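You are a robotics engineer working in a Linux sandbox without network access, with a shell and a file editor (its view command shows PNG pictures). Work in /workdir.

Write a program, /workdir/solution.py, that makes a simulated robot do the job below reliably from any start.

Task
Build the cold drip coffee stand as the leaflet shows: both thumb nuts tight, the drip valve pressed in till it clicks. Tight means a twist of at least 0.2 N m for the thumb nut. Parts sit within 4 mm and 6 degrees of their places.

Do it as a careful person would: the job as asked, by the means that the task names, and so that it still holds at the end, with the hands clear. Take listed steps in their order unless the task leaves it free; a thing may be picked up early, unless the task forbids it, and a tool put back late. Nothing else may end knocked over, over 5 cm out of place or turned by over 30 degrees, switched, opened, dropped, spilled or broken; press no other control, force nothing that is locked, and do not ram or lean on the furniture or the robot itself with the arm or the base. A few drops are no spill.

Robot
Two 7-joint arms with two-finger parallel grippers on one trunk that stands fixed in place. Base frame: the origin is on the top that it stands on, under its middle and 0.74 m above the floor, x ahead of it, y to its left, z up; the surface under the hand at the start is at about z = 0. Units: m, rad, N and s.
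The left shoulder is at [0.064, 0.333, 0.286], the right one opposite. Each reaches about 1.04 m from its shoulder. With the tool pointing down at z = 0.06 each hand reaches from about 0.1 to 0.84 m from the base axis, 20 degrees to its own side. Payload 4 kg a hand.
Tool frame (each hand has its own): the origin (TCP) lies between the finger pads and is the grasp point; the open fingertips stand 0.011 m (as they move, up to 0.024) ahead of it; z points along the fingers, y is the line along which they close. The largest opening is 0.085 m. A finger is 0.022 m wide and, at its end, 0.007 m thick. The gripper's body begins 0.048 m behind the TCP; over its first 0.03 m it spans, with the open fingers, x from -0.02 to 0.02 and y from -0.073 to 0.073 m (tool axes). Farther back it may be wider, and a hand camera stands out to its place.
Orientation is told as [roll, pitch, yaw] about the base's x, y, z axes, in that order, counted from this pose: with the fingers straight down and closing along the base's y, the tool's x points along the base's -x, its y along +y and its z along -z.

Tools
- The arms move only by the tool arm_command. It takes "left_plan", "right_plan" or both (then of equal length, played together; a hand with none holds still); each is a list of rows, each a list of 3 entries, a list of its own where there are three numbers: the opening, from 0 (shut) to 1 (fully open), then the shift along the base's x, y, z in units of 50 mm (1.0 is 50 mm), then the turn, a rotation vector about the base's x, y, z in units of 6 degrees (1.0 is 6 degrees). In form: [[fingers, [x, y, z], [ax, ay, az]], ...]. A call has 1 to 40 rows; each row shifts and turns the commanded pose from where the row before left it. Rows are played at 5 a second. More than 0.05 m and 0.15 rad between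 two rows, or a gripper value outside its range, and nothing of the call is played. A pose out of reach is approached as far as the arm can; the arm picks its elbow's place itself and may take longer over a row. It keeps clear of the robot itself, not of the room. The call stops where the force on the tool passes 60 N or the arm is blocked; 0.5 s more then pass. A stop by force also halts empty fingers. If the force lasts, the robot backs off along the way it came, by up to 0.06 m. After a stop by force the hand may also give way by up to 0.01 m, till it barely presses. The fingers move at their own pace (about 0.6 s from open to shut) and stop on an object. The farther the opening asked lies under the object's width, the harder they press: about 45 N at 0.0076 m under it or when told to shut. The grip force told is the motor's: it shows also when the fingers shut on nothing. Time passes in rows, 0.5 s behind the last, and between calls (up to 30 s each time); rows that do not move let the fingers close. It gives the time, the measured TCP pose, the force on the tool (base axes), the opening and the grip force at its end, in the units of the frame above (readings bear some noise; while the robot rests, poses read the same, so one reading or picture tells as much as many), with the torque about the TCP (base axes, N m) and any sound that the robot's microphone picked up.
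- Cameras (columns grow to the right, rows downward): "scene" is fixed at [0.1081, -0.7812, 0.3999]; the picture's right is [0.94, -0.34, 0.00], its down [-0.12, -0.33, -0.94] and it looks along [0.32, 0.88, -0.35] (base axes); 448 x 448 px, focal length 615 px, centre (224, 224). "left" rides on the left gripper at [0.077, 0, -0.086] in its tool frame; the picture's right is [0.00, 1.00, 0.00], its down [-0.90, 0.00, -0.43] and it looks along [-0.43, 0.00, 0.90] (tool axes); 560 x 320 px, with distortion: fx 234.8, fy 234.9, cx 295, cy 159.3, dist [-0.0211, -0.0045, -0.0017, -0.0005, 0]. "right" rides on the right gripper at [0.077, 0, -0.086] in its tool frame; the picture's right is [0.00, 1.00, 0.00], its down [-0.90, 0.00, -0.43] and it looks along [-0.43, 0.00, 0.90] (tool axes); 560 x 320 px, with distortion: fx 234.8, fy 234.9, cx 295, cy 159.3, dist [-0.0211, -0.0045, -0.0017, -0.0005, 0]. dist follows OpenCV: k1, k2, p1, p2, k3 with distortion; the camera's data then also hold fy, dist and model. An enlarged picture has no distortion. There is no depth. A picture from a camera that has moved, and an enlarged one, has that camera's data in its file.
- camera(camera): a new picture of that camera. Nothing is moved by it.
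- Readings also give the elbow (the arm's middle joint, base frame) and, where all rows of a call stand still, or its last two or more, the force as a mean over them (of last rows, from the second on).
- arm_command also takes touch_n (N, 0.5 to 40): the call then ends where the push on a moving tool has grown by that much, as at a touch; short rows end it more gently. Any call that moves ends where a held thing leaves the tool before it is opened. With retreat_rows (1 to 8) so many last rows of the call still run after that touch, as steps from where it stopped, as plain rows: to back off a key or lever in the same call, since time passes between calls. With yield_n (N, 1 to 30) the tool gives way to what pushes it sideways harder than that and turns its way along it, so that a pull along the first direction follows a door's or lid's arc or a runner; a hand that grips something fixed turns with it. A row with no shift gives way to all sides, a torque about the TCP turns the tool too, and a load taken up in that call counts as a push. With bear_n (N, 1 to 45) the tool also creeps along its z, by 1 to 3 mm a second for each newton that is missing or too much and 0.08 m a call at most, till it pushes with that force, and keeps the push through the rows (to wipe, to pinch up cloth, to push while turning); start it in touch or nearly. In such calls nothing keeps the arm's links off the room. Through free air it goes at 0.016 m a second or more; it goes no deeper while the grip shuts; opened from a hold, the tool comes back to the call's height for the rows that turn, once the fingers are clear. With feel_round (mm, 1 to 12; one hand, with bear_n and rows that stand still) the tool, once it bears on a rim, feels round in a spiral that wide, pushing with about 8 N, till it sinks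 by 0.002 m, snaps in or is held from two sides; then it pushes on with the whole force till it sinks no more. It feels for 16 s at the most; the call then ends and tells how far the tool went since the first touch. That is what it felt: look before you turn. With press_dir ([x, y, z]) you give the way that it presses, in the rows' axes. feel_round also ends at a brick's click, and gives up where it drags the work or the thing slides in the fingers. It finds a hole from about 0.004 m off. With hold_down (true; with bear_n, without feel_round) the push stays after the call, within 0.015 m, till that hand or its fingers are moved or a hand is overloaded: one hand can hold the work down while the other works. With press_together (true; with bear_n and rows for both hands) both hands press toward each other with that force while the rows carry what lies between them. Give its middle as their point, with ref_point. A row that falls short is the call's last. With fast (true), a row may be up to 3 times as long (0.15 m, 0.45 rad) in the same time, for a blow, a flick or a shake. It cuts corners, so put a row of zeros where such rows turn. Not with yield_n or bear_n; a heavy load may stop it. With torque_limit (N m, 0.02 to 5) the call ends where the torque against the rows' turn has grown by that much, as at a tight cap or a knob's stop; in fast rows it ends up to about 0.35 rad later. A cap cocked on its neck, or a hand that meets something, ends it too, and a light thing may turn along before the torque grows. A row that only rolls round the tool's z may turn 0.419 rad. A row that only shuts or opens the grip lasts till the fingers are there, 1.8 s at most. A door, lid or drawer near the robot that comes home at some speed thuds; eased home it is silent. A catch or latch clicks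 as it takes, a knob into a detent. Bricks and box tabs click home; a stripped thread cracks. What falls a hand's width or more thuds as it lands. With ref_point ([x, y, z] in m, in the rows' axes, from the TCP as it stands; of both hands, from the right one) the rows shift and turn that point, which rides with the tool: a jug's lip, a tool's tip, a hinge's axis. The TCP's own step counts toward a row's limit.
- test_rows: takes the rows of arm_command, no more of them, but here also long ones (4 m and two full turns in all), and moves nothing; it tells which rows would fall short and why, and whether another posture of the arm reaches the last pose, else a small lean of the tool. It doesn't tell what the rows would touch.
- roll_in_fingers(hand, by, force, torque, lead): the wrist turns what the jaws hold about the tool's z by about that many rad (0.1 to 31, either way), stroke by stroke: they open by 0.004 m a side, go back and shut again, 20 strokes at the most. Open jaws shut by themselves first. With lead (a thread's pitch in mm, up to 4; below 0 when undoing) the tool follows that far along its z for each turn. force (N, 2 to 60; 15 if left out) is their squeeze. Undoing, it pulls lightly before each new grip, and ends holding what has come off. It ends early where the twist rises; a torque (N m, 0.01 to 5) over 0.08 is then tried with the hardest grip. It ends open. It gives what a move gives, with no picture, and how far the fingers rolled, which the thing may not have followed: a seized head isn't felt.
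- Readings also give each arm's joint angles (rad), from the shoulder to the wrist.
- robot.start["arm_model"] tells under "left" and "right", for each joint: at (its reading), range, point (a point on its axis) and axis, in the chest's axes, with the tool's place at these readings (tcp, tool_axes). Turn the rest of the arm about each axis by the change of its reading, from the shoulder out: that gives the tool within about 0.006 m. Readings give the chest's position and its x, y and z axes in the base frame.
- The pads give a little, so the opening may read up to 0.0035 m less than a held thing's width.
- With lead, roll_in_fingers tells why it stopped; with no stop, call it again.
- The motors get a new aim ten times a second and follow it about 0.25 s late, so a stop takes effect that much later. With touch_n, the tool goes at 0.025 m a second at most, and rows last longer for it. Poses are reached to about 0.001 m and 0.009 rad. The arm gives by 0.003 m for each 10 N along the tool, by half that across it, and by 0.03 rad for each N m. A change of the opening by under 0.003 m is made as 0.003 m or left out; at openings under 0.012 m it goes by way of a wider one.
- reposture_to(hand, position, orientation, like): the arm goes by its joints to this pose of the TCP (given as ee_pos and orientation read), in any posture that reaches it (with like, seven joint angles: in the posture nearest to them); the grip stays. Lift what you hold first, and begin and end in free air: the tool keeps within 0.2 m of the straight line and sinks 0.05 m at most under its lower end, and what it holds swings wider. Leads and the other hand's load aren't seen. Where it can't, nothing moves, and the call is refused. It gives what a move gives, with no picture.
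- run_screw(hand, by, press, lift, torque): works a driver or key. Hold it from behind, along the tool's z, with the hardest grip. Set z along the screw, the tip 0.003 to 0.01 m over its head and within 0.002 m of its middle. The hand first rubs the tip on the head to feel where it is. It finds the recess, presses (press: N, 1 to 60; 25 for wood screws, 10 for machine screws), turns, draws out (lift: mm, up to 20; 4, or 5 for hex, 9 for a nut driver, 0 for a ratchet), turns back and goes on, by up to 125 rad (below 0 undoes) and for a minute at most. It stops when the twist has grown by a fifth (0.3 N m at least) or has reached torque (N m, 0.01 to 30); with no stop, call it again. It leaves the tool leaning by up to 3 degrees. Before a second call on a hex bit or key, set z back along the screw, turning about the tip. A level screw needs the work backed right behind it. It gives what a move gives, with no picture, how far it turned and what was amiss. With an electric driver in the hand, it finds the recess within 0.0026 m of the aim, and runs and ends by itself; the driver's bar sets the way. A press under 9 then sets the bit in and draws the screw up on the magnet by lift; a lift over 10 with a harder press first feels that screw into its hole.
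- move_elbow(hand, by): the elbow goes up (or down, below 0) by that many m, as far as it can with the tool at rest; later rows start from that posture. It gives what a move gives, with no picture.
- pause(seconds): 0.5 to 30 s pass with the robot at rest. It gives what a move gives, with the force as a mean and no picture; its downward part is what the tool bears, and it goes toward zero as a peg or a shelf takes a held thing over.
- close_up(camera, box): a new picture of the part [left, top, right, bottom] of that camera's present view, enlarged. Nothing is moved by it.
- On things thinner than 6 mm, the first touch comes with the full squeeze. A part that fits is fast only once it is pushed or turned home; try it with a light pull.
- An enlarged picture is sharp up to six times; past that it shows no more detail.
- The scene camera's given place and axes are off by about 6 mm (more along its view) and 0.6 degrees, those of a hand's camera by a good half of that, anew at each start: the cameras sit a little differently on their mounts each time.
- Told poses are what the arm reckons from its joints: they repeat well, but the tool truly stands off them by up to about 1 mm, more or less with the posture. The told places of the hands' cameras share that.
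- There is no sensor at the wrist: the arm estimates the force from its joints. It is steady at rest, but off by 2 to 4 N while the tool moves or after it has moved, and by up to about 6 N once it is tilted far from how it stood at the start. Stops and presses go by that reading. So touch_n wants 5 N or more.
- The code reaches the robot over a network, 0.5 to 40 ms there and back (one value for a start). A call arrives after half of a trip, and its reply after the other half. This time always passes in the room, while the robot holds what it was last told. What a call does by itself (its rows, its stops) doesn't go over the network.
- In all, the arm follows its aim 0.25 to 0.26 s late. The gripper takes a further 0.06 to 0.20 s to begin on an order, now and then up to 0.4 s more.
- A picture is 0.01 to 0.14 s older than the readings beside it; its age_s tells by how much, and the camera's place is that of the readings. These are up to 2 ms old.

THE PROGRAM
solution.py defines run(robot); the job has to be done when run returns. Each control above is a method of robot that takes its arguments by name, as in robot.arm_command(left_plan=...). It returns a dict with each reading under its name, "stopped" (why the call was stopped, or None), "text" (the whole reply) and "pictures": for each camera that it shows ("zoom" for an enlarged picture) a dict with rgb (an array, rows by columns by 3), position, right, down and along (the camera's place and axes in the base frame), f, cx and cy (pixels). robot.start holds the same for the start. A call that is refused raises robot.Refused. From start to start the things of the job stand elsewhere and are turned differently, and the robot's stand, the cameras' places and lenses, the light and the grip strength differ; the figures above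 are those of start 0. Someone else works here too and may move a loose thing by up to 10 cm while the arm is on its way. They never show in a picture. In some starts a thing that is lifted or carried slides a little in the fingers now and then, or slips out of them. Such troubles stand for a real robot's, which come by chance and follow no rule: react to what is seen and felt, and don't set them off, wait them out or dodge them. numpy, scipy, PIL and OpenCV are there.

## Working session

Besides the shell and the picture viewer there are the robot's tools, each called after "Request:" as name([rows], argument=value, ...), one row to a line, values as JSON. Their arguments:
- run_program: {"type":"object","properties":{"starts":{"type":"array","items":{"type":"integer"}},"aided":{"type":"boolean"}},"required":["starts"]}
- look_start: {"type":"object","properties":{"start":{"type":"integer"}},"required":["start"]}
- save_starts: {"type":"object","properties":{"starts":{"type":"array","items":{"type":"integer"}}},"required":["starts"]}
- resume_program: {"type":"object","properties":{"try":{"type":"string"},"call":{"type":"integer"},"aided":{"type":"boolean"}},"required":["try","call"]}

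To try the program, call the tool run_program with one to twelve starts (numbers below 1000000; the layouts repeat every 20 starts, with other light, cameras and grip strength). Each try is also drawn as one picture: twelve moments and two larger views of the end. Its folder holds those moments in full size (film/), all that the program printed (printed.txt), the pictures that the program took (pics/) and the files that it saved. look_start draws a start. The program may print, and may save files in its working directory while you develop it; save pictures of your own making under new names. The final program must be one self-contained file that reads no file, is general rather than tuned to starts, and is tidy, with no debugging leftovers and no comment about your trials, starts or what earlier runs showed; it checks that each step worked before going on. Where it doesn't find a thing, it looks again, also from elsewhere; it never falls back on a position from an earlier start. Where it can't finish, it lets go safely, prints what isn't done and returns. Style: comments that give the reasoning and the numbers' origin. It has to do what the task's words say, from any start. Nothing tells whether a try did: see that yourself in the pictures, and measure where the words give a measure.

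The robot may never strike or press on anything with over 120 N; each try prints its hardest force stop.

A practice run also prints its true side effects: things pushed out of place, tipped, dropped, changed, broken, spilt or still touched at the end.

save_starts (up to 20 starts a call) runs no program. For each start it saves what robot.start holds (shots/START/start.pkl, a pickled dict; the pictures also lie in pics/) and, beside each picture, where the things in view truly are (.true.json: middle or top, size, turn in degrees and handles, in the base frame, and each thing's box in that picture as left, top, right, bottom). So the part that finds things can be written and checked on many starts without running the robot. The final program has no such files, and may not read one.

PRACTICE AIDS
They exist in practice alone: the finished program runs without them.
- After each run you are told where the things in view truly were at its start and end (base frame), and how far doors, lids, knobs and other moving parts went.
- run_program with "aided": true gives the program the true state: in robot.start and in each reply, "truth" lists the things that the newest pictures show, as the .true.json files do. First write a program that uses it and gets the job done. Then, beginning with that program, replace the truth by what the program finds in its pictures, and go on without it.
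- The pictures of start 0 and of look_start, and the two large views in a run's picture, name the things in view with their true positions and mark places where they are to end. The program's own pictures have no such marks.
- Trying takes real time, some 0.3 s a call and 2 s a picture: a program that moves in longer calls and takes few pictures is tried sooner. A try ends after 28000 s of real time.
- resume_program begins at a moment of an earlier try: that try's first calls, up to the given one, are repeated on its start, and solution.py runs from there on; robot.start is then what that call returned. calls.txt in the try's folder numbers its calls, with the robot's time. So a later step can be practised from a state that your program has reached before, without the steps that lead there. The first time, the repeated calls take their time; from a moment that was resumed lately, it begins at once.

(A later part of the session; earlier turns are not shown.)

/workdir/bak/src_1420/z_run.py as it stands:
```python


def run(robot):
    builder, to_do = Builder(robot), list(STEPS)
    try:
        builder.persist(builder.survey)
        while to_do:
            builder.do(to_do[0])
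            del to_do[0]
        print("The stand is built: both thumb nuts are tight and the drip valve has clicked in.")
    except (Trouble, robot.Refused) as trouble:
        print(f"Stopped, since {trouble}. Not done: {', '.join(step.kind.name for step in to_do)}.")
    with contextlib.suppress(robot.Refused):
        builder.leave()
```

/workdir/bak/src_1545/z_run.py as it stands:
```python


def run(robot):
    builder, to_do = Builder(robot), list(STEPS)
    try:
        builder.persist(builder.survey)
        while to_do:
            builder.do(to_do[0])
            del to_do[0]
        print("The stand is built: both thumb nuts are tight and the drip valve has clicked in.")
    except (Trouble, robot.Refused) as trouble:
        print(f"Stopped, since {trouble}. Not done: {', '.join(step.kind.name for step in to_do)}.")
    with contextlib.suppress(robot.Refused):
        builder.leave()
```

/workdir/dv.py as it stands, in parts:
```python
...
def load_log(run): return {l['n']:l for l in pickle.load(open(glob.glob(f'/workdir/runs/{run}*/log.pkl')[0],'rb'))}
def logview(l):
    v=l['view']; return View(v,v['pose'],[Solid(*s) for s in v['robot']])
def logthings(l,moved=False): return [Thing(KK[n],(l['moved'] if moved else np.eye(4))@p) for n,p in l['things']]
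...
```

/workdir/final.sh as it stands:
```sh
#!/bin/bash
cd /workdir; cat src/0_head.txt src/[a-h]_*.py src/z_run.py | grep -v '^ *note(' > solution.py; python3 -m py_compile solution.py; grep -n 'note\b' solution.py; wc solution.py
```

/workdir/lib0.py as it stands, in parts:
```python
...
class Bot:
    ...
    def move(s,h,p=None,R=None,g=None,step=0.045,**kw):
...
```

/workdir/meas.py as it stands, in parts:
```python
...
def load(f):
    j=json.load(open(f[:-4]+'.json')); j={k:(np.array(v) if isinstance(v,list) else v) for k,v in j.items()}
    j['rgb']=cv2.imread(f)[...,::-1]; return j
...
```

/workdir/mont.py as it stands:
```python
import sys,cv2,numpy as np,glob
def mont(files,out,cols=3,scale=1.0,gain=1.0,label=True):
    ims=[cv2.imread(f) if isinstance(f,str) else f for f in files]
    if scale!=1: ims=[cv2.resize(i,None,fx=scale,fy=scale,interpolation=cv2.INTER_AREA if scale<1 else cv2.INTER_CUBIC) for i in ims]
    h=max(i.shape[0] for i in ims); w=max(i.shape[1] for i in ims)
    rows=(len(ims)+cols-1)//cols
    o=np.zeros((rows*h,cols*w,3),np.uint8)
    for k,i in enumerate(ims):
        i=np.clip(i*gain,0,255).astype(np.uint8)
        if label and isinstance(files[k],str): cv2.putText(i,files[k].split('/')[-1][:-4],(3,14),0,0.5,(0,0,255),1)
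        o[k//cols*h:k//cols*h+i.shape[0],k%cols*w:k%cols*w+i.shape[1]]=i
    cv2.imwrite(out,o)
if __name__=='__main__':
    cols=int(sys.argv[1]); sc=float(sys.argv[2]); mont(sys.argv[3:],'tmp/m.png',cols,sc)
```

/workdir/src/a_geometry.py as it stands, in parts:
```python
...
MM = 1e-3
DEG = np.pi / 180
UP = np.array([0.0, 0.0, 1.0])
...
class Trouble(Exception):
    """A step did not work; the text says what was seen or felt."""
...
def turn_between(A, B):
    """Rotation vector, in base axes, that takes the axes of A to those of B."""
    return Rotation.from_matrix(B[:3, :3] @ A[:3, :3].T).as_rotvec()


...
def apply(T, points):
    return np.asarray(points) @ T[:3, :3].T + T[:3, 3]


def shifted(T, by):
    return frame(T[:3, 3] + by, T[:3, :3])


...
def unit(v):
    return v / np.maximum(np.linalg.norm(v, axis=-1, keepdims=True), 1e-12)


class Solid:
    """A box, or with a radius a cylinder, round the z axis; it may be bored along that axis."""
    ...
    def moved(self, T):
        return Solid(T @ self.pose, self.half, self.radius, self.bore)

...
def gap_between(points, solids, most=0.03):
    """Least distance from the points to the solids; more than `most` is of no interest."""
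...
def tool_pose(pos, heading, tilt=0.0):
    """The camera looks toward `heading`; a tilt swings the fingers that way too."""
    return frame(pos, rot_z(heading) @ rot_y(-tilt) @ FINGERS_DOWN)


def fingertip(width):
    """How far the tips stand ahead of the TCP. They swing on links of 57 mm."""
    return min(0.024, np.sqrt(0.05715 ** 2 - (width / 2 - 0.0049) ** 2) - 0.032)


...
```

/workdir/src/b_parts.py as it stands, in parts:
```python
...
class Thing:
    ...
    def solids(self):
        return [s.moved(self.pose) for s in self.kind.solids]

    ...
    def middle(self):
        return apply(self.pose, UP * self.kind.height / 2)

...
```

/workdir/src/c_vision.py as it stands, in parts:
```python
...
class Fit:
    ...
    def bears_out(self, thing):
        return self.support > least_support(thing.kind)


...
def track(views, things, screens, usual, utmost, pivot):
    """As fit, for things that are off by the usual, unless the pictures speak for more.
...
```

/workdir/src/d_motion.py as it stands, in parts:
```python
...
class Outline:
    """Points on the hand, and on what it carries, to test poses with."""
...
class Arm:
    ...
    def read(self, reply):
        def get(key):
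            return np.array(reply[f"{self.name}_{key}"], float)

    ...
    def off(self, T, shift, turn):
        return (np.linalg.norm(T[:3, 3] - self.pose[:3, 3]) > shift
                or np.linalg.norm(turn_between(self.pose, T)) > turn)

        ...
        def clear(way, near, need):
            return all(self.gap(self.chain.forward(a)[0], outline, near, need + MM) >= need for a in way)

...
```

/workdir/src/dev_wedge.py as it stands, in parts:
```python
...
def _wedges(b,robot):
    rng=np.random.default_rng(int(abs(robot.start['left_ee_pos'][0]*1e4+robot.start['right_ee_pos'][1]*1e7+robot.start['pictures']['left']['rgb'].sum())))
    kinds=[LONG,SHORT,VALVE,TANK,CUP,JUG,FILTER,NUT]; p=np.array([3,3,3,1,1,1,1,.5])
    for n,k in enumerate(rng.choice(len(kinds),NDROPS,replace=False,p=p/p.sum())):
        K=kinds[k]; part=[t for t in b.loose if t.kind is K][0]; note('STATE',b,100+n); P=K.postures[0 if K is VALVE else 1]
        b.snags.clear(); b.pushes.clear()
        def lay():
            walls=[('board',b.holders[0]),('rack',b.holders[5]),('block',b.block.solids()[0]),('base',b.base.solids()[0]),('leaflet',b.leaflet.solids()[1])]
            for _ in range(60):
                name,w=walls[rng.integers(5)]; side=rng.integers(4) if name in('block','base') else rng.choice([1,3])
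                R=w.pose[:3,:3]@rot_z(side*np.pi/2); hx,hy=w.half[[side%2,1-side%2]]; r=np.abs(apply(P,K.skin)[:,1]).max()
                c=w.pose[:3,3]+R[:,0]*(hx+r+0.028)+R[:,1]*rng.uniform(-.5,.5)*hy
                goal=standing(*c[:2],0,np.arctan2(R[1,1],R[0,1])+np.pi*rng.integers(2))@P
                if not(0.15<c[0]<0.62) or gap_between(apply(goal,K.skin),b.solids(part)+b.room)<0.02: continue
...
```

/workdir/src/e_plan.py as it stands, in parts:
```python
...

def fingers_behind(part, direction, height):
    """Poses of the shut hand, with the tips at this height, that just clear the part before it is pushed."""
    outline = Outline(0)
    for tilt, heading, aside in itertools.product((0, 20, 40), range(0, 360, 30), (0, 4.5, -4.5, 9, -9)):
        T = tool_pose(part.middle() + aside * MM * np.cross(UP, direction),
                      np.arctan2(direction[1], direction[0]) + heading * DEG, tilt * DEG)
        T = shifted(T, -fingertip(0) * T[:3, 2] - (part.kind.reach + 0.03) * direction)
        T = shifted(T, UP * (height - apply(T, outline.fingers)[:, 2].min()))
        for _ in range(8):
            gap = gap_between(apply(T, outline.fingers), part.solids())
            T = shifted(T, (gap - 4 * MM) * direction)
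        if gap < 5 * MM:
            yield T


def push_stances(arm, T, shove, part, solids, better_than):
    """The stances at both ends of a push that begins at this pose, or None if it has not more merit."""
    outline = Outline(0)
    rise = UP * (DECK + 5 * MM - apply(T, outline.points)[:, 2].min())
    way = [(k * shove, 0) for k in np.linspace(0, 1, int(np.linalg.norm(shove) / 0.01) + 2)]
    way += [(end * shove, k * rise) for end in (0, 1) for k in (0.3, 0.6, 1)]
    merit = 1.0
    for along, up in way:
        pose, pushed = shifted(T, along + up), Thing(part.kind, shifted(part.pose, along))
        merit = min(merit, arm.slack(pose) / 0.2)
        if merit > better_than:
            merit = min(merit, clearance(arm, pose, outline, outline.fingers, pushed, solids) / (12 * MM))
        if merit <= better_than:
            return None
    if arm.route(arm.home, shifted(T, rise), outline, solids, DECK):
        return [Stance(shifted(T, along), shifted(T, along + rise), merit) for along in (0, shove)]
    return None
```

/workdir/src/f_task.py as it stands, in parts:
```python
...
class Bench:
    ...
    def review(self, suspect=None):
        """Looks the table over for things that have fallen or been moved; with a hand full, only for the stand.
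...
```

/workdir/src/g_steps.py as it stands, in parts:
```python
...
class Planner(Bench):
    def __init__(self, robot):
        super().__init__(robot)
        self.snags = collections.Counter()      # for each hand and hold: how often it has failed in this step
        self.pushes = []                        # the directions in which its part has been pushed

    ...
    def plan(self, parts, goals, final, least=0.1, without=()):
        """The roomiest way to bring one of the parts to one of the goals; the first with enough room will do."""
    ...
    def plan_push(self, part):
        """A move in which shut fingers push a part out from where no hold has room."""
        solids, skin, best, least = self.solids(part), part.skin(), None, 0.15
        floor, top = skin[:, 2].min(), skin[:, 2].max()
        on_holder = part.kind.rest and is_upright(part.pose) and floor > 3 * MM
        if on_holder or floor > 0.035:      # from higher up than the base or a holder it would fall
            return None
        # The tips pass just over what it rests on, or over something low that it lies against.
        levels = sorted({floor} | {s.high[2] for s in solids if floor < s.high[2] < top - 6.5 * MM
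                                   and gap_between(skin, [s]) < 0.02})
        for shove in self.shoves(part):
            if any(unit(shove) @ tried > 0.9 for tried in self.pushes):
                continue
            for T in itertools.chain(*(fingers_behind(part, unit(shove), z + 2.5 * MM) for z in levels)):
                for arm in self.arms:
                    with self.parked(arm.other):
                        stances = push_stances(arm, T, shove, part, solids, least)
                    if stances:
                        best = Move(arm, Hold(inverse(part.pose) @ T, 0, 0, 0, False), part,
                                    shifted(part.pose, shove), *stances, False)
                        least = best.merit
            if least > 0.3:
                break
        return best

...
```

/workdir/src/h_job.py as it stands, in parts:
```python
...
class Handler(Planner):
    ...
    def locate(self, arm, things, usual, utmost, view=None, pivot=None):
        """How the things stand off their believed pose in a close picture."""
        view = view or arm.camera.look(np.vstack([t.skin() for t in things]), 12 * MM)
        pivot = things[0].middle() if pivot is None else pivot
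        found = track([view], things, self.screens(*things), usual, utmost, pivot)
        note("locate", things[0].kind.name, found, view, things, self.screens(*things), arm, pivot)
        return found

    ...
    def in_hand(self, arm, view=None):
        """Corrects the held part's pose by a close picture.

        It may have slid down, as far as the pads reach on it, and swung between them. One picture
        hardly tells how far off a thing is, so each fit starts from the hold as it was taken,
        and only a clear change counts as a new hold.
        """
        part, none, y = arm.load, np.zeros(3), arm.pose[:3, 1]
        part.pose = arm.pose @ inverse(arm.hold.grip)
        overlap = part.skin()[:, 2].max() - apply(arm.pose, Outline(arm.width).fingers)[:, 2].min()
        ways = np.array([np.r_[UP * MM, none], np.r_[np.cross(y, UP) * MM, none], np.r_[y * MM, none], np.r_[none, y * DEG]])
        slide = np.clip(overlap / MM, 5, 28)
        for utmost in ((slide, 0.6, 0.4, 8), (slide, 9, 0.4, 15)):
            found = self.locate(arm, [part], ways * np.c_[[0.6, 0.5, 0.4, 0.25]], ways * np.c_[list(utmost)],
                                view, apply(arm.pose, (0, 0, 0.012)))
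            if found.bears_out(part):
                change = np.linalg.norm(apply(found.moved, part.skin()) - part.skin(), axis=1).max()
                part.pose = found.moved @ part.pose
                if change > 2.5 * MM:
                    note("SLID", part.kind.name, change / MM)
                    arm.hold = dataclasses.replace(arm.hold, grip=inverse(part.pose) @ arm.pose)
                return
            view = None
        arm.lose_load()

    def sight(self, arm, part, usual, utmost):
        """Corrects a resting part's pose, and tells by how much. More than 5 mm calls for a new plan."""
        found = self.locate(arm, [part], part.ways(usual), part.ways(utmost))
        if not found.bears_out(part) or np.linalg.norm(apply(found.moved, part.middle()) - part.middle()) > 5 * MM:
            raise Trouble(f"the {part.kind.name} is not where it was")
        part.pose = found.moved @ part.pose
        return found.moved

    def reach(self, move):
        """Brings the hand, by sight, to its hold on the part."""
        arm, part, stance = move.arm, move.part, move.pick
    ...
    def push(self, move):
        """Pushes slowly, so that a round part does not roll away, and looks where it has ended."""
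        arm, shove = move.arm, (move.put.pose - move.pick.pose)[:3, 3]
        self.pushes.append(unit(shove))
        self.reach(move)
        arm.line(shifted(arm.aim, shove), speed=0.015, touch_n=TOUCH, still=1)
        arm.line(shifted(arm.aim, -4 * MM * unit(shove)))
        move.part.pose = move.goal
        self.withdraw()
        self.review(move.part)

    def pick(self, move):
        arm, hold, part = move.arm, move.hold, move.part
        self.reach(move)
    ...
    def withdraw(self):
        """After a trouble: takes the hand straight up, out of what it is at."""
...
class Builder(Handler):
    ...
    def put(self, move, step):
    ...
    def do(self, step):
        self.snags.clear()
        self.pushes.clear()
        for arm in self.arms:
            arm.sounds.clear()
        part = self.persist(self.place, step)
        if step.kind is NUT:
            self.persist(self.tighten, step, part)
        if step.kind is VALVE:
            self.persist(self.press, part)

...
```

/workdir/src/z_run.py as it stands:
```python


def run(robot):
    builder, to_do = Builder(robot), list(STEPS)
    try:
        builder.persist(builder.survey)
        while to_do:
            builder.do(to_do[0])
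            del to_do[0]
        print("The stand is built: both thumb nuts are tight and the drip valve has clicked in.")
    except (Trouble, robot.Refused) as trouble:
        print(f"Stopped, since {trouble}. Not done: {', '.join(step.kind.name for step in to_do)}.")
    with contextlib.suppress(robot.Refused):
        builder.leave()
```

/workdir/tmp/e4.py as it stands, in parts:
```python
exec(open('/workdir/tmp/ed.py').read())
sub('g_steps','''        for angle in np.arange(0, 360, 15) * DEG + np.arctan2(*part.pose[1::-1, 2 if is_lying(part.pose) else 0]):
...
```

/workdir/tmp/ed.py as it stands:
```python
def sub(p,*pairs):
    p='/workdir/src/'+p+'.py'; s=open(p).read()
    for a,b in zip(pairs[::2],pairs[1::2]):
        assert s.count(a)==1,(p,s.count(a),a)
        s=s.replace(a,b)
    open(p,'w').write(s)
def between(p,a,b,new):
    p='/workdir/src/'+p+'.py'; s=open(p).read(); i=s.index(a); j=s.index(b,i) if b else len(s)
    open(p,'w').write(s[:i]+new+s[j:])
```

```bash
cd /workdir && cat dv.py | head -40; cat > tmp/t_lean.py <<'EOF'
exec(open('/workdir/tmp/off.py').read())
import re
names={'shelf':'stand shelf','jug':'coffee jug','filter':'steel filter'}
want=sys.argv[1].split(',')
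for run in sorted(sum((glob.glob(f'/workdir/runs/{r}*') for r in sys.argv[2:]),[])):
    if not os.path.exists(run+'/log.pkl'): continue
    ns=[int(m.group(1)) for m in re.finditer(r'#(\d+) held (.*?):',open(run+'/notes.txt').read()) if m.group(2) in want]
    if not ns: continue
    L=load_log(os.path.basename(run)+'/')if 0 else {l['n']:l for l in pickle.load(open(run+'/log.pkl','rb'))}
    for n in ns:
        l=L[n]; v=logview(l); part=logthings(l,False)[0]; T=l['tool']; y=T[:3,1]; none=np.zeros(3); sc=[Solid(*s) for s in l['screens']]
        ts=[x for x in l['truth']['last'] if x['name']==names.get(part.kind.name,part.kind.name)]
        t=min(ts,key=lambda x:np.linalg.norm(x['centre']-part.middle())) if ts else None
        out=[]
        for lean in (0,1):
            ways=np.array([np.r_[UP*MM,none],np.r_[np.cross(y,UP)*MM,none],np.r_[y*MM,none],np.r_[none,y*DEG],np.r_[none,np.cross(y,part.pose[:3,2])*DEG]])[:4+lean]
            f=track([v],[part],sc,ways*np.c_[[0.6,0.5,0.4,0.25,0.25][:4+lean]],ways*np.c_[[12,0.6,0.4,8,0.25][:4+lean]],apply(T,(0,0,0.012)))
            P=f.moved@part.pose; w=turn_between(part.pose,P)/DEG
            e=(Thing(part.kind,P).middle()-t['centre'])/MM if t else np.zeros(3)
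            out.append(f'sup {f.support:.2f} swing {w@y:5.2f} lean {w@np.cross(y,part.pose[:3,2]):5.2f} err y {e@y:5.1f} x {e@np.cross(y,UP):5.1f} z {e[2]:5.1f}')
        print(os.path.basename(run),n,part.kind.name,' | '.join(out))
EOF
python3 tmp/t_lean.py "drip valve" 036 035 034 2>&1 | tail -70
```

```text
import glob,pickle,sys,time
exec(''.join(open(f'/workdir/src/{n}.py').read() for n in ('a_geometry','b_parts','c_vision')))
from mont import mont
np.set_printoptions(precision=3,suppress=True,linewidth=160)
KN={'stand base':BASE,'long sleeve':LONG,'short sleeve':SHORT,'stand shelf':SHELF,'coffee jug':JUG,'grounds cup':CUP,'water tank':TANK,'steel filter':FILTER,'cup lid':CUP_LID,'tank lid':TANK_LID,'thumb nut':NUT,'drip valve':VALVE}
def truth_things(tr):
    return [Thing(KN[t['name']],standing(*t['centre'][:2],t['foot_top_z'][0],t['yaw']*DEG)) for t in tr if t['name'] in KN]
def load_run(s): return pickle.load(open(sorted(glob.glob(f'/workdir/runs/01?_start{s}/data.pkl')+glob.glob(f'/workdir/runs/009_start{s}/data.pkl'))[-1],'rb'))
def draw(view,things,screens=(),k=2,crop=True,within=1.0,gain=1.0):
    im=cv2.resize(np.clip(view.rgb[...,::-1]*gain,0,255).astype(np.uint8),None,fx=k,fy=k,interpolation=cv2.INTER_CUBIC)
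    m=Match(view,things,screens,within*MM)
    uv=view.project(m.points)
    for p,q,c in zip(uv,m.found,m.clear):
        cv2.circle(im,tuple(np.round(((p+0.5)*k-0.5)*16).astype(int)),12,(0,int(255*min(1,c*1.5)),int(255*(1-c))),-1,cv2.LINE_AA,4)
    if crop and len(uv):
        a=np.maximum(((uv.min(0)-12)*k).astype(int),0); b=((uv.max(0)+12)*k).astype(int)
        im=im[a[1]:b[1],a[0]:b[0]]
    return np.ascontiguousarray(im)
def views_of(d,hand,tags):
    xs=[x for x in d['data'] if x['hand']==hand]
    mounts=[inverse(x['pose'])@camera_frame(x['pic']) for x in xs]
    M=frame([0.077,0,-0.086],Rotation.from_matrix([m[:3,:3] for m in mounts]).mean().as_matrix())
    out=[]
    for x in xs:
        if x['tag'] in tags:
            pic=dict(x['pic'])
            if 'dist' in pic:
                K=np.array([[pic['f'],0,pic['cx']],[0,pic['f'],pic['cy']],[0,0,1]])
                pic['rgb']=cv2.undistort(pic['rgb'],K,np.array(pic['dist']))
            tool=frame(x['pose'][:3,3],camera_frame(pic)[:3,:3]@M[:3,:3].T)
            out.append(View(pic,tool@M,robot_solids(hand,tool,x['angles']))); out[-1].tag=x['tag']; out[-1].name=hand
    return out,M
def plot(sets,lims,size=700,labels=None):
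    im=np.full((size,size,3),255,np.uint8)
    def px(p): return ((p[:,0]-lims[0])/(lims[1]-lims[0])*size).astype(int),(size-(p[:,1]-lims[2])/(lims[3]-lims[2])*size).astype(int)
    for t in np.arange(-4,4,0.5):
        x,y=px(np.array([[t,t]])); cv2.line(im,(x[0],0),(x[0],size),(220,220,220)); cv2.line(im,(0,y[0]),(size,y[0]),(220,220,220))
        cv2.putText(im,str(t),(x[0],size-3),0,0.4,(0,0,0)); cv2.putText(im,str(t),(2,y[0]),0,0.4,(0,0,0))
    for p,c in sets:
        for x,y in zip(*px(p)): cv2.circle(im,(int(x),int(y)),2,c,-1)
034_start105 211 drip valve sup 0.81 swing  2.50 lean -0.00 err y   0.9 x  -4.1 z   0.5 | sup 0.85 swing  2.61 lean -0.40 err y   0.9 x  -4.0 z   0.4
034_start105 212 drip valve sup 0.83 swing -4.10 lean -0.00 err y  -0.2 x   0.2 z  -0.1 | sup 0.83 swing -4.09 lean -0.55 err y  -0.2 x   0.2 z  -0.2
034_start105 215 drip valve sup 0.81 swing -0.03 lean  0.00 err y  -0.3 x   0.1 z   0.1 | sup 0.83 swing -0.02 lean -0.49 err y  -0.3 x   0.1 z   0.1
034_start125 199 drip valve sup 0.70 swing  2.92 lean -0.00 err y   0.6 x  -2.9 z   0.5 | sup 0.83 swing -1.56 lean -0.83 err y   0.4 x   2.2 z  -0.2
034_start125 200 drip valve sup 0.59 swing  0.16 lean -0.00 err y   0.6 x  -3.7 z   0.5 | sup 0.83 swing -4.44 lean -0.70 err y   0.2 x   1.4 z  -0.1
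034_start125 203 drip valve sup 0.70 swing -4.33 lean  0.00 err y   0.5 x   0.9 z  -0.5 | sup 0.80 swing -4.49 lean -0.61 err y   0.5 x   0.9 z  -0.7
034_start80 199 drip valve sup 0.83 swing  0.34 lean  0.00 err y  -0.1 x   0.6 z   0.2 | sup 0.83 swing  0.41 lean -0.41 err y  -0.1 x   0.6 z   0.3
034_start80 200 drip valve sup 0.84 swing  0.40 lean -0.00 err y  -0.0 x  -0.5 z  -0.6 | sup 0.85 swing  0.43 lean -0.27 err y  -0.0 x  -0.6 z  -0.6
034_start80 203 drip valve sup 0.83 swing  0.38 lean -0.00 err y  -0.1 x  -0.6 z  -0.6 | sup 0.84 swing  0.36 lean -0.30 err y  -0.1 x  -0.6 z  -0.6
034_start81 202 drip valve sup 0.83 swing -1.67 lean -0.00 err y  -0.4 x   0.2 z  -0.1 | sup 0.84 swing -1.91 lean -0.34 err y  -0.4 x   0.6 z  -0.3
034_start81 203 drip valve sup 0.82 swing -1.19 lean  0.00 err y  -0.3 x   1.0 z  -0.4 | sup 0.83 swing -1.17 lean -0.12 err y  -0.3 x   1.1 z  -0.4
034_start81 206 drip valve sup 0.83 swing -0.10 lean  0.00 err y   0.0 x   0.6 z  -0.3 | sup 0.84 swing -0.09 lean -0.15 err y   0.0 x   0.7 z  -0.3
034_start82 194 drip valve sup 0.77 swing -0.31 lean  0.00 err y   0.0 x  -0.3 z   0.3 | sup 0.86 swing -1.68 lean -0.52 err y  -0.0 x   0.6 z   0.2
034_start82 195 drip valve sup 0.78 swing -1.29 lean  0.00 err y  -0.1 x   0.2 z  -0.4 | sup 0.83 swing -1.40 lean -0.66 err y  -0.1 x   0.1 z  -0.5
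034_start82 198 drip valve sup 0.82 swing -0.07 lean -0.00 err y  -0.5 x  -0.4 z   0.2 | sup 0.83 swing -0.11 lean -0.35 err y  -0.4 x  -0.3 z  -0.0
034_start83 204 drip valve sup 0.85 swing -1.85 lean  0.00 err y   0.7 x   0.2 z   0.2 | sup 0.85 swing -1.84 lean  0.06 err y   0.7 x   0.2 z   0.2
034_start83 205 drip valve sup 0.84 swing  0.04 lean  0.00 err y  -0.3 x   0.9 z  -0.2 | sup 0.85 swing  0.04 lean  0.09 err y  -0.3 x   0.9 z  -0.2
034_start83 208 drip valve sup 0.82 swing  0.03 lean  0.00 err y  -0.6 x   0.7 z  -0.1 | sup 0.82 swing  0.02 lean -0.02 err y  -0.6 x   0.7 z  -0.1
034_start84 195 drip valve sup 0.74 swing  2.79 lean -0.00 err y   0.1 x  -3.6 z   0.5 | sup 0.85 swing -1.66 lean  0.74 err y   0.4 x   1.2 z  -0.2
034_start84 196 drip valve sup 0.80 swing -4.48 lean  0.00 err y  -0.0 x  -0.5 z   0.1 | sup 0.81 swing -4.43 lean  0.57 err y  -0.1 x  -0.5 z  -0.0
034_start84 199 drip valve sup 0.81 swing -0.04 lean  0.00 err y  -0.3 x  -0.1 z  -0.3 | sup 0.83 swing -0.07 lean  0.53 err y  -0.3 x  -0.1 z  -0.4
034_start86 196 drip valve sup 0.77 swing  2.40 lean -0.00 err y   0.6 x  -4.0 z   0.7 | sup 0.85 swing -1.96 lean -0.65 err y   0.4 x   1.0 z  -0.2
034_start86 197 drip valve sup 0.79 swing -4.21 lean  0.00 err y  -0.4 x   0.3 z  -0.4 | sup 0.82 swing -4.27 lean -0.49 err y  -0.4 x   0.4 z  -0.5
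034_start86 200 drip valve sup 0.80 swing  0.03 lean -0.00 err y  -0.0 x  -0.1 z  -0.5 | sup 0.80 swing -0.04 lean -0.44 err y   0.0 x  -0.1 z  -0.6
034_start87 208 drip valve sup 0.84 swing -2.03 lean -0.00 err y  -0.3 x   0.4 z  -0.7 | sup 0.85 swing -2.03 lean -0.22 err y  -0.3 x   0.5 z  -0.8
034_start87 209 drip valve sup 0.82 swing  0.04 lean -0.00 err y  -0.4 x   0.1 z  -0.9 | sup 0.82 swing  0.04 lean -0.07 err y  -0.4 x   0.0 z  -0.8
034_start87 212 drip valve sup 0.80 swing  0.07 lean  0.00 err y  -0.1 x   0.3 z  -0.3 | sup 0.80 swing  0.07 lean -0.03 err y  -0.1 x   0.3 z  -0.3
034_start88 199 drip valve sup 0.75 swing -1.80 lean -0.00 err y   0.8 x   0.7 z   0.1 | sup 0.81 swing -1.87 lean  0.55 err y   0.7 x   0.7 z   0.0
034_start88 200 drip valve sup 0.72 swing -0.06 lean -0.00 err y   0.3 x  -0.2 z  -0.5 | sup 0.80 swing -0.15 lean  0.44 err y   0.3 x  -0.2 z  -0.6
034_start88 203 drip valve sup 0.73 swing -0.09 lean -0.00 err y   1.1 x   0.3 z  -0.5 | sup 0.77 swing -0.17 lean  0.40 err y   1.1 x   0.4 z  -0.6
034_start96 195 drip valve sup 0.79 swing  0.12 lean -0.00 err y   0.3 x   1.5 z  -0.7 | sup 0.80 swing  0.30 lean -0.27 err y   0.3 x   1.3 z  -0.7
034_start96 196 drip valve sup 0.84 swing  0.29 lean -0.00 err y  -0.2 x   0.7 z   0.1 | sup 0.85 swing  0.37 lean -0.19 err y  -0.2 x   0.5 z   0.1
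034_start96 199 drip valve sup 0.84 swing  0.38 lean  0.00 err y  -0.9 x   0.5 z   0.0 | sup 0.84 swing  0.42 lean -0.20 err y  -0.9 x   0.5 z   0.1
035_start92 114 drip valve sup 0.61 swing  0.06 lean -0.00 err y   0.4 x   0.7 z   0.4 | sup 0.84 swing  0.04 lean -0.95 err y   0.1 x   0.7 z   0.3
035_start92 115 drip valve sup 0.58 swing  0.12 lean  0.00 err y   0.3 x  -0.6 z   0.1 | sup 0.81 swing  0.08 lean -0.94 err y  -0.1 x  -0.6 z  -0.1
035_start92 118 drip valve sup 0.60 swing  0.06 lean  0.00 err y  -0.3 x  -0.0 z  -0.6 | sup 0.80 swing  0.04 lean -0.85 err y  -0.5 x  -0.0 z  -0.7
036_start0 3 drip valve sup 0.51 swing -8.44 lean  0.00 err y   0.3 x   9.2 z   1.8 | sup 0.74 swing -0.21 lean -0.93 err y  -0.5 x   0.5 z  -0.2
036_start0 4 drip valve sup 0.67 swing -10.92 lean -0.00 err y   0.0 x   8.2 z  -0.9 | sup 0.74 swing -7.35 lean -0.48 err y  -0.1 x   6.5 z   0.9
036_start0 5 drip valve sup 0.63 swing  0.03 lean  0.00 err y  -0.0 x   7.5 z  -0.6 | sup 0.70 swing  0.02 lean -0.51 err y  -0.1 x   7.4 z  -0.5
036_start2 3 drip valve sup 0.85 swing -0.05 lean  0.00 err y  -0.4 x   0.8 z   0.2 | sup 0.86 swing -0.07 lean  0.09 err y  -0.4 x   0.8 z   0.3
036_start2 4 drip valve sup 0.82 swing  0.01 lean -0.00 err y  -0.1 x   0.4 z  -1.1 | sup 0.82 swing  0.01 lean  0.03 err y  -0.1 x   0.4 z  -1.1
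036_start2 5 drip valve sup 0.78 swing  0.04 lean  0.00 err y   0.2 x  -0.4 z  -1.6 | sup 0.79 swing  0.03 lean -0.07 err y   0.2 x  -0.4 z  -1.6
036_start2 26 drip valve sup 0.82 swing  0.09 lean  0.00 err y  -1.4 x  -1.3 z   0.6 | sup 0.84 swing  0.07 lean  0.19 err y  -1.4 x  -1.2 z   0.5
036_start2 27 drip valve sup 0.81 swing  0.01 lean  0.00 err y   0.3 x   0.2 z  -0.1 | sup 0.81 swing  0.01 lean  0.10 err y   0.3 x   0.2 z  -0.1
036_start2 28 drip valve sup 0.85 swing  0.04 lean  0.00 err y   0.2 x   0.4 z   0.1 | sup 0.86 swing  0.05 lean  0.20 err y   0.2 x   0.4 z   0.1
036_start2 29 drip valve sup 0.74 swing  0.05 lean  0.00 err y   0.6 x   0.0 z   0.0 | sup 0.69 swing  0.04 lean -0.34 err y   0.2 x   0.1 z   0.2
036_start8 3 drip valve sup 0.82 swing -0.00 lean  0.00 err y  -0.3 x   2.7 z  -0.1 | sup 0.82 swing -0.00 lean -0.22 err y  -0.3 x   2.7 z  -0.1
036_start8 4 drip valve sup 0.80 swing -0.01 lean -0.00 err y  -0.6 x   0.2 z  -2.4 | sup 0.80 swing -0.01 lean -0.26 err y  -0.6 x   0.2 z  -2.4
036_start8 5 drip valve sup 0.72 swing  0.01 lean  0.00 err y   0.4 x   0.3 z  -2.8 | sup 0.73 swing  0.02 lean -0.19 err y   0.4 x   0.3 z  -2.8
```

```bash
cd /workdir && timeout 550 python3 tmp/t_lean.py "long sleeve,short sleeve,jug,shelf,grounds cup,filter,cup lid,tank lid,thumb nut,water tank" 034_start80 034_start81 034_start82 034_start83 034_start84 034_start105 > tmp/lean.txt 2>&1; python3 - <<'EOF'
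import re,collections,numpy as np
D=collections.defaultdict(list)
for ln in open('/workdir/tmp/lean.txt'):
    m=re.match(r'(\S+) (\d+) (.*?) sup',ln)
    if not m: continue
    D[m.group(3)].append([float(x) for x in re.findall(r'-?\d+\.\d+',ln)])
np.set_printoptions(precision=2,suppress=True,linewidth=200)
for k,v in D.items():
    v=np.array(v); print(f'{k:13}',len(v),'sup',v[:,0].mean().round(3),v[:,6].mean().round(3),'lean sd',v[:,8].std().round(2),'max',abs(v[:,8]).max(),'err',np.median(abs(v[:,3:6]),0),np.median(abs(v[:,9:12]),0),'swingdiff',abs(v[:,1]-v[:,7]).max().round(2))
EOF
```

```text
long sleeve   36 sup 0.923 0.923 lean sd 0.08 max 0.17 err [0.2 0.5 0.3] [0.2  0.45 0.3 ] swingdiff 0.01
jug           18 sup 0.531 0.53 lean sd 0.14 max 0.3 err [0.2  0.4  0.25] [0.2 0.4 0.2] swingdiff 0.06
shelf         45 sup 0.793 0.793 lean sd 0.03 max 0.12 err [0.3 0.3 0.4] [0.3 0.3 0.4] swingdiff 0.01
grounds cup   18 sup 0.746 0.748 lean sd 0.16 max 0.29 err [0.35 0.3  0.2 ] [0.35 0.3  0.2 ] swingdiff 0.03
filter        18 sup 0.744 0.744 lean sd 0.1 max 0.16 err [0.45 0.4  0.3 ] [0.45 0.4  0.3 ] swingdiff 0.02
cup lid       18 sup 0.818 0.818 lean sd 0.03 max 0.07 err [0.3  0.45 0.45] [0.3  0.45 0.45] swingdiff 0.0
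short sleeve  36 sup 0.922 0.925 lean sd 0.12 max 0.3 err [0.3  0.75 0.2 ] [0.3  0.75 0.2 ] swingdiff 0.02
thumb nut     42 sup 0.839 0.839 lean sd 0.02 max 0.05 err [0.3 0.5 0.3] [0.3 0.5 0.3] swingdiff 0.01
water tank    18 sup 0.733 0.735 lean sd 0.17 max 0.34 err [0.55 0.45 0.3 ] [0.55 0.5  0.3 ] swingdiff 0.03
tank lid      18 sup 0.693 0.693 lean sd 0.02 max 0.06 err [0.4  0.4  0.25] [0.4  0.4  0.25] swingdiff 0.0
```

```bash
cd /workdir && python3 - <<'EOF'
exec(open('/workdir/tmp/ed.py').read())
sub('h_job','''        ways = np.array([np.r_[UP * MM, none], np.r_[np.cross(y, UP) * MM, none], np.r_[y * MM, none], np.r_[none, y * DEG]])
        slide = np.clip(overlap / MM, 5, 28)
        for utmost in ((slide, 0.6, 0.4, 8), (slide, 9, 0.4, 15)):
            found = self.locate(arm, [part], ways * np.c_[[0.6, 0.5, 0.4, 0.25]], ways * np.c_[list(utmost)],
''','''        # In mm and degrees: up, ahead, aside; swung, and canted as it stood before the pads shut.
        ways = np.array([np.r_[way * MM, none] for way in (UP, np.cross(y, UP), y)]
                        + [np.r_[none, axis * DEG] for axis in (y, np.cross(y, part.pose[:3, 2]))])
        slide = np.clip(overlap / MM, 5, 28)
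        for utmost in ((slide, 0.6, 0.4, 8, 0.25), (slide, 9, 0.4, 15, 0.25)):
            found = self.locate(arm, [part], ways * np.c_[[0.6, 0.5, 0.4, 0.25, 0.25]], ways * np.c_[list(utmost)],
''')
EOF
for s in 3 6 7; do echo "== $s"; grep -n -B4 "FAILED.*not where" runs/036_start$s/notes.txt | cut -c1-170; done; grep -n -B14 "FAILED water tank" runs/036_start1/notes.txt | cut -c1-170
```

```text
== 3
551-  posture right [ 1.1   1.07  0.57  1.33 -2.02  1.3  -0.96] [ 0.99 -0.86] [108.7  -19.94 -28.38]
552-   TEXT move_elbow right hand out of reach, approached as far as the arm can: row 1
553-     elbow [ 1.28  1.    0.19  1.34 -1.81  1.08 -0.88] [40.7  -8.14 -2.78] [ 0.08 -1.21  0.56]
554-  #38 locate short sleeve: sup 0.00 n 0 shift [0. 0. 0.] turn [0. 0. 0.] 
555:FAILED short sleeve the short sleeve is not where it was
== 6
238-  posture right [0.28 1.02 0.54 1.47 1.33 0.73 0.8 ] [0.93 0.77] [ 60.22 -92.8  -25.86]
239-   TEXT move_elbow right hand out of reach, approached as far as the arm can: row 1
240-     elbow [0.51 0.94 0.12 1.48 1.59 1.   0.76] [ 15.32 -24.5   -1.06] [-0.17  0.3   0.46]
241-  #17 locate short sleeve: sup 0.00 n 0 shift [0. 0. 0.] turn [0. 0. 0.] 
242:FAILED short sleeve the short sleeve is not where it was
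== 7
337-  #27 locate drip valve: sup 0.81 n 43 shift [0.58 1.25 0.  ] turn [0. 0. 0.] 
338-  settle [-0.05 -0.11 -0.14] [ 0.01  0.1  -0.1 ]
339-  lower 89.86 False [ -0.35   0.09 -90.74] [-0.9  3.3  0.5]
340-  #28 locate drip valve: sup 0.00 n 0 shift [0. 0. 0.] turn [0. 0. 0.] 
341:FAILED drip valve the drip valve is not where it was
394-  posture left [-1.11  0.76  0.07  0.8  -0.05  1.84 -0.01] [ 0.76 -0.04] [-1.91 -0.4   1.22]
395-  [280.0, -100.0, 60.0] 0 true [([280.0, -101.0, 60.0], 180)] gap 30
396-== state 102 at call 341
397-LAY water tank by block
398-  posture left [-1.    0.79  0.09  1.47 -0.85  1.29 -0.87] [ 0.79 -0.9 ] [-7.81 -4.71  1.32]
399-  #25 locate water tank: sup 0.74 n 187 shift [-0.01  0.15  0.  ] turn [0. 0. 0.] 
400-  settle [-0.29  0.71  0.46] [ 0.08  0.37 -0.12]
401-  settle [-0.39 -0.39 -0.74] [ 0.07 -0.18 -0.2 ]
402-  settle [ 0.81 -0.49  0.46] [ 0.07 -0.18 -0.2 ]
403-  lower 71.09 False [  0.21   0.21 -70.34] [-2.3 -0.9  0.2]
404-  #26 locate water tank: sup 0.70 n 229 shift [-0.02  0.01  0.  ] turn [0. 0. 0.] 
405-  grip 54.80 [-2.4 -1.   0. ]
406-   TEXT arm_command stopped in row 5 (left hand): the held thing left the tool; the commanded pose is now the measured one
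407-  short [ 0.29 -0.01 -0.06] stopped in row 5 (left hand): the held thing left the tool; the commanded pose is now the measured one
408:FAILED water tank the water tank has slipped in the fingers
```

```bash
cd /workdir && python3 - <<'EOF'
exec(open('/workdir/tmp/ed.py').read())
between('e_plan','def fingers_behind(','def push_stances','''def fingers_behind(part, direction, height):
    """Poses of the shut hand, with the tips at this height, from which they meet the part where it is highest."""
    fingers, skin = Outline(0).fingers, part.skin()
    crest = skin[skin[:, 2] > skin[:, 2].max() - 1 * MM].mean(0)
    for tilt, heading, aside in itertools.product((0, 20, 40), range(0, 360, 30), (0, 4.5, -4.5, 9, -9)):
        T = tool_pose(crest + aside * MM * np.cross(UP, direction),
                      np.arctan2(direction[1], direction[0]) + heading * DEG, tilt * DEG)
        T = shifted(T, -fingertip(0) * T[:3, 2] - (2 * part.kind.reach + 0.03) * direction)
        T = shifted(T, UP * (height - apply(T, fingers)[:, 2].min()))
        for _ in range(12):
            T = shifted(T, (gap_between(apply(T, fingers), part.solids()) - 4 * MM) * direction)
        if gap_between(apply(T, fingers) + 10 * MM * direction, part.solids()) < -0.5 * MM:
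            yield T


''')
sub('g_steps','''        self.pushes = []                        # the directions in which its part has been pushed''',
'''        self.stuck = []                         # the directions in which a push has not moved its part''',
'for tried in self.pushes','for tried in self.stuck')
sub('h_job','''        arm, shove = move.arm, (move.put.pose - move.pick.pose)[:3, 3]
        self.pushes.append(unit(shove))
        self.reach(move)
''','''        arm, part, shove = move.arm, move.part, (move.put.pose - move.pick.pose)[:3, 3]
        self.reach(move)
        before = part.middle()
''','''        move.part.pose = move.goal
        self.withdraw()
        self.review(move.part)
''','''        part.pose = move.goal
        self.withdraw()
        self.review(part)
        if np.linalg.norm(part.middle() - before) < 8 * MM:
            self.stuck.append(unit(shove))
''','self.pushes.clear()','self.stuck.clear()',
'''        """Corrects a resting part's pose, and tells by how much. More than 5 mm calls for a new plan."""
        found = self.locate(arm, [part], part.ways(usual), part.ways(utmost))
        if not found.bears_out(part) or np.linalg.norm(apply(found.moved, part.middle()) - part.middle()) > 5 * MM:
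            raise Trouble(f"the {part.kind.name} is not where it was")
''','''        """Corrects a resting part's pose, and tells by how much. More than 5 mm calls for a new plan.

        Where other things hide it wholly from the hand's place, it is left to the fingers to feel.
        """
        found = self.locate(arm, [part], part.ways(usual), part.ways(utmost))
        shift = np.linalg.norm(apply(found.moved, part.middle()) - part.middle())
        if found.points and (shift > 5 * MM or not found.bears_out(part)):
            raise Trouble(f"the {part.kind.name} is not where it was")
''')
EOF
sed -i 's/b\.pushes/b.stuck/g' src/dev_wedge.py tmp/*.py; cat tmp/t_wedge.py; cat tmp/t_plan.py
```

```text
exec(open('/workdir/tmp/t_plan.py').read().split("if __name__")[0])
def wedge(seed):
    rng=np.random.default_rng(seed); b=bench(20+seed%20)
    k=rng.choice([0,1,2,3,4,5,6,7,8,9,10,12,13,14,0,7,14]); step=STEPS[k]
    for st in STEPS[:k]:
        t=[t for t in b.loose if t.kind is st.kind][0]; t.pose=b.goal(st); b.loose.remove(t); b.fitted.append(t)
    K=step.kind; part=[t for t in b.loose if t.kind is K][0]
    for t in [t for t in b.loose if t.kind is K][1:]: b.loose.remove(t)
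    P=K.postures[0] if K in (VALVE,SHELF) else K.postures[1] if K in (LONG,SHORT) or rng.random()<0.7 else K.postures[rng.integers(len(K.postures))]
    fixed=b.solids(part)+b.room+[a.foot() for a in b.arms]
    def gap(T): return min(gap_between(apply(T,K.skin),[s.filled() for s in fixed]),gap_between(np.vstack([s.skin(3*MM) for s in fixed if s.size<0.14 and np.linalg.norm(s.pose[:2,3]-T[:2,3])<0.25]+[[9,9,9]]),[s.moved(T) for s in K.solids]))
    while True:
        x,y,a=rng.uniform(0.15,0.55),rng.uniform(-0.35,0.4),rng.uniform(0,6.3); T=lambda x,y,a:standing(x,y,0,a)@P
        if gap(T(x,y,a))<0.012: continue
        d=np.array([-np.sin(a),np.cos(a)])
        for _ in range(40):
            g=gap(T(x,y,a))
            if g<1.5*MM: break
            x,y=np.array([x,y])+d*(g-1*MM)
        if g<1.5*MM and 0.1<x<0.65 and abs(y)<0.6: break
    for _ in range(150*int(rng.random()<0.7)):
        e=d*rng.uniform(0,1.5*MM)+rng.normal(0,0.3*MM,2); da=rng.normal(0,0.03)
        if gap(T(x+e[0],y+e[1],a+da))>0.7*MM: x,y,a=x+e[0],y+e[1],a+da
    part.pose=T(x,y,a); sk=part.skin()
    names=[(gap_between(sk,t.solids(),0.1),t.kind.name) for t in b.things() if t is not part]+[(gap_between(sk,b.holders[i],0.1),n) for i,n in ((slice(0,5),'board'),(slice(5,8),'rack'))]+[(gap_between(sk,b.room+[a.foot() for a in b.arms],0.1),'robot/room')]
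    return b,step,part,f'{seed} {K.name} {lean_of(P)/DEG:.0f} at {part.middle()[:2].round(2)} by {min(names)[1]}:'
if __name__=='__main__':
  for seed in eval(sys.argv[1]):
    b,step,part,txt=wedge(seed); t0=time.time()
    for _ in range(7):
        try: m=b.next_move(step)
        except Trouble: txt+=' !!NONE'; break
        if not m.hold.width: sh=(m.put.pose-m.pick.pose)[:3,3]; b.stuck.append(unit(sh)); txt+=f' PUSH{np.linalg.norm(sh)/MM:.0f}({m.merit:.2f})'
        else: txt+=f' {"" if m.part is part else m.part.kind.name+":"}{m.arm.name[0]}{np.arctan2(m.hold.grip[0,2],-m.hold.grip[2,2])/DEG:.0f}({m.pick.merit:.2f},{m.put.merit:.2f})'
        m.part.pose=m.goal
        if m.final or (is_upright(part.pose) and m.hold.width and m.part is part): break
    else: txt+=' !!LOOP'
    print(txt,f'{time.time()-t0:.0f}s',flush=True)
exec(open('/workdir/tmp/off.py').read())
EDGES={5:0.7,12:0.7,11:0.75,14:0.75,17:0.74}
def world(s):
    fn=f'/workdir/tmp/world_{s}.pkl'
    if not os.path.exists(fn):
        vs,th=calibrated(s,('wide','zoom')); found=[]
        fixed=[cylinder(52,0,335,60,330),cylinder(52,0,335,60,-330),cylinder(50,0,135)]; tab=table_top(vs)
        for kind in (BASE,LEAFLET,*KIT): found.append(max(detect(vs,kind,frame(UP*kind.rest),tab,found,fixed),key=lambda p:p[0])[1])
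        pickle.dump([(t.kind.name,t.pose) for t in found],open(fn,'wb'))
    return [Thing(KK[n],p) for n,p in pickle.load(open(fn,'rb'))]
def jump(arm,T):
    if arm.load: arm.load.pose=T@inverse(arm.pose)@arm.load.pose
    arm.pose=arm.aim=T; arm.angles=arm.chain.angles(T); arm.elbow=arm.chain.forward(arm.angles)[1]
def follow(arm,legs,opening=None):
    jump(arm,legs[-1][-1])
    if opening is not None: arm.width=opening
    return dict(stopped=None)
Arm.grip=lambda a,o:setattr(a,'width',o); Arm.follow=follow; Arm.straighten=lambda a:None
def bench(s):
    th=world(s); b=Builder(R0); b.base,b.leaflet,*b.loose=th
    b.holders=[Solid(*x) for x in pickle.load(open(f'/workdir/tmp/holders_{s}.pkl','rb'))]; b.block=Thing(BLOCK,shifted(b.holders.pop().pose,-UP*0.015))
    for a in b.arms: jump(a,a.home)
    b.deck=DECK; b.place_wall(EDGES.get(s%20,0.8))
    return b
def simulate(b,tag):
    txt=''; t0=time.time()
    for step in STEPS:
        final=False
        for _ in range(8):
            t1=time.time()
            try:
                m=b.next_move(step); final=m.final
                txt+=f' {m.part.kind.name[:5]}{"" if final else "~"}:{m.arm.name[0]}{np.arcsin(m.hold.grip[0,2])/DEG:.0f}'+('' if m.merit>=0.6 else f'({m.pick.merit:.2f},{m.put.merit:.2f})')+(f'[{time.time()-t1:.0f}s]' if time.time()-t1>8 else '')
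                a=m.arm; b.park(a.other); b.travel(a,m.pick.above,m.hold.opening); jump(a,m.pick.pose); a.load=m.part; a.hold=m.hold; a.width=m.hold.width; jump(a,m.pick.above)
                b.travel(a,m.put.above); jump(a,m.put.pose); a.load=None; a.width=m.hold.release; jump(a,m.put.above)
                m.part.pose=m.goal
            except Trouble as e:
                txt+=f' !!{step.kind.name}: {e}'; final=True
                for a in b.arms: a.load=None; jump(a,a.home)
                part=[t for t in b.loose if t.kind is step.kind][0]; part.pose=b.goal(step); b.loose.remove(part); b.fitted.append(part); break
            if final:
                b.loose.remove(m.part); b.fitted.append(m.part); break
    try: [b.park(a) for a in b.arms]
    except Trouble as e: txt+=f' !!park {e}'
    print(tag,round(time.time()-t0),txt,flush=True)
def holders_of(ts):
    P=np.array([t.pose[:2,3] for t in ts]); x,y=np.linalg.svd(P-P.mean(0))[2][0]; T=standing(*P.mean(0),0,np.arctan2(y,x))
    return [s.moved(T) for s in {LONG:PEG_BOARD,SHELF:RACK,VALVE:BLOCK.solids}.get(ts[0].kind,[])]
def random_bench(seed):
    rng=np.random.default_rng(seed); W=[world(s) for s in range(20,40)]; b=bench(20)
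    groups=[(BASE,),(LEAFLET,),(SHELF,),(LONG,SHORT),(VALVE,),(TANK,),(CUP,),(NUT,),(NUT,),(CUP_LID,),(TANK_LID,),(FILTER,),(JUG,)]
    while True:
        th=[]; sol=[a.foot() for a in b.arms]+POST[:2]; hol=[]
        for g in groups:
            for _ in range(60):
                ts=[t for t in W[rng.integers(20)] if t.kind in g]
                if g==(NUT,): ts=[ts[rng.integers(2)]]
                M=motion(np.r_[rng.normal(0,0.012 if g==(LEAFLET,) else 0.025,2),0,0,0,rng.uniform(-3,3) if g==(BASE,) else rng.normal(0,0.02 if g==(LEAFLET,) else 0.15)],ts[0].pose[:3,3])
                ts=[Thing(t.kind,M@t.pose) for t in ts]; hs=holders_of(ts)
                pts=np.vstack([t.skin() for t in ts]+[h.skin() for h in hs])
                if gap_between(pts,[s.filled() for s in sol])>0.02 and (g==(LEAFLET,) or pts[:,0].min()>0.02): break
            else: break
            th+=ts; hol+=hs; sol+=solids_of(ts)+hs
        else: break
    b.base,b.leaflet,*b.loose=th; b.holders=hol
    return b
if __name__=='__main__':
    for s in map(int,sys.argv[1:]): simulate(bench(s) if s<100 else random_bench(s),s)
```

```bash
cd /workdir && sed -i 's/b.stuck.append(unit(sh)); //' tmp/t_wedge.py && (timeout 560 python3 tmp/t_wedge.py "range(0,70)" > tmp/w1.txt 2>&1 & timeout 560 python3 tmp/t_plan.py 20 21 22 23 24 25 26 27 28 29 30 31 32 33 34 35 36 37 38 39 > tmp/p1.txt 2>&1; wait); grep -E "PUSH|!!|Error" tmp/w1.txt; wc -l tmp/w1.txt tmp/p1.txt; grep -c '!!' tmp/p1.txt; grep -oE "^[0-9]+ [0-9]+| [a-z ]+~?:[lr]-?[0-9]+\([0-9.,]+\)|\[[0-9]+s\]|!!.*" tmp/p1.txt | tr '\n' ' '
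```

```text
1 short sleeve 90 at [ 0.55 -0.17] by valve's block: PUSH75(0.33) r60(1.00,1.00) 6s
13 short sleeve 90 at [ 0.55 -0.17] by leaflet: PUSH125(0.39) r60(1.00,1.00) 11s
19 thumb nut 90 at [0.44 0.22] by base: PUSH85(0.39) r40(0.64,1.00) 6s
29 short sleeve 90 at [ 0.12 -0.32] by robot/room: PUSH245(0.31) l-72(1.00,1.00) 7s
43 short sleeve 90 at [ 0.43 -0.17] by valve's block: PUSH110(0.84) r-72(0.54,1.00) 4s
52 drip valve 86 at [ 0.21 -0.01] by base: PUSH65(0.39) l86(1.00,1.00) l50(1.00,1.00) 23s
54 filter 112 at [0.32 0.16] by rack: PUSH145(1.00) l-70(1.00,1.00) 4s
59 drip valve 86 at [0.2  0.31] by rack: PUSH110(1.00) r86(1.00,1.00) r50(1.00,1.00) 20s
61 short sleeve 90 at [ 0.58 -0.23] by leaflet: PUSH105(0.54) r60(1.00,1.00) 19s
63 short sleeve 90 at [ 0.12 -0.33] by robot/room: PUSH200(0.35) l-72(1.00,1.00) 6s
67 drip valve 86 at [ 0.4 -0.1] by valve's block: PUSH105(0.62) r65(1.00,1.00) 4s
  70 tmp/w1.txt
  13 tmp/p1.txt
  83 total
0
20 24 [9s] 21 30  jug:l0(1.00,0.51) [17s] 22 24  jug:l0(1.00,0.51) 23 24  jug:l0(1.00,0.51)  shelf:l0(0.36,0.68) [9s] 24 23 [9s] 25 110 [10s] [21s] [8s] [9s]  filte:r0(0.58,1.00) [36s] [8s] 26 29  shelf:l0(0.45,0.67) [12s]  thumb:r0(0.51,1.00) 27 36 [14s] 28 35 [17s] 29 42 [25s] 30 20 [8s] 31 33  shelf:l0(0.56,0.68) 32 113  jug:l0(1.00,0.51) [17s]  shelf:l0(0.50,0.68) [17s]  thumb:r0(0.51,1.00) [17s] [42s] 
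```

```bash
cd /workdir && ./final.sh; python3 -m pyflakes solution.py 2>&1 | head; awk 'length>120 {print FILENAME": "FNR": "length}' solution.py; python3 - <<'EOF'
import ast,sys
src=open('/workdir/solution.py').read(); t=ast.parse(src)
# unused locals and unused top-level names / methods / attributes
for f in ast.walk(t):
    if isinstance(f,ast.FunctionDef):
        st={n.id for n in ast.walk(f) if isinstance(n,ast.Name) and isinstance(n.ctx,ast.Store)}|{a.arg for a in f.args.args+f.args.kwonlyargs}
        ld={n.id for n in ast.walk(f) if isinstance(n,ast.Name) and isinstance(n.ctx,ast.Load)}
        u=st-ld-{'_','self'}
        if u: print('unused in',f.name,u)
ld={n.id for n in ast.walk(t) if isinstance(n,ast.Name) and isinstance(n.ctx,ast.Load)}|{n.attr for n in ast.walk(t) if isinstance(n,ast.Attribute) and isinstance(n.ctx,ast.Load)}
for n in ast.walk(t):
    if isinstance(n,(ast.FunctionDef,ast.ClassDef)) and n.name not in ld and not n.name.startswith('__'): print('unused def',n.name)
    if isinstance(n,ast.Attribute) and isinstance(n.ctx,ast.Store) and n.attr not in ld: print('unused attr',n.attr)
for n in t.body:
    if isinstance(n,ast.Assign):
        for x in ast.walk(n):
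            if isinstance(x,ast.Name) and isinstance(x.ctx,ast.Store) and x.id not in ld: print('unused const',x.id)
EOF
grep -n -B1 -A1 '^ *note(' src/[a-h]_*.py | grep -E ':\s*$|:$' | head
```

```text
  2301  14763 115001 solution.py
python3.13: No module named pyflakes
solution.py: 447: 122
solution.py: 894: 123
solution.py: 1204: 125
solution.py: 1460: 121
solution.py: 1545: 121
solution.py: 1814: 124
solution.py: 1825: 122
unused in colour_maps {'total'}
unused def run
src/d_motion.py-130-            if cut_short:
src/d_motion.py-153-        with contextlib.suppress(self.robot.Refused):
src/d_motion.py-158-        with contextlib.suppress(self.robot.Refused):
src/d_motion.py-181-            if not self.off(T, 0.3 * MM, 0.2 * DEG):
src/f_task.py-207-        if found.bears_out(self.base):
src/f_task.py-219-        if found.bears_out(thing):
src/f_task.py-237-                if pose is not None:
src/h_job.py-83-                if change > 2.5 * MM:
src/h_job.py-134-        if abs(arm.width - hold.width) > 4 * MM:
src/h_job.py-292-            if -3 * MM < part.pose[2, 3] - step.bears < slack:
```

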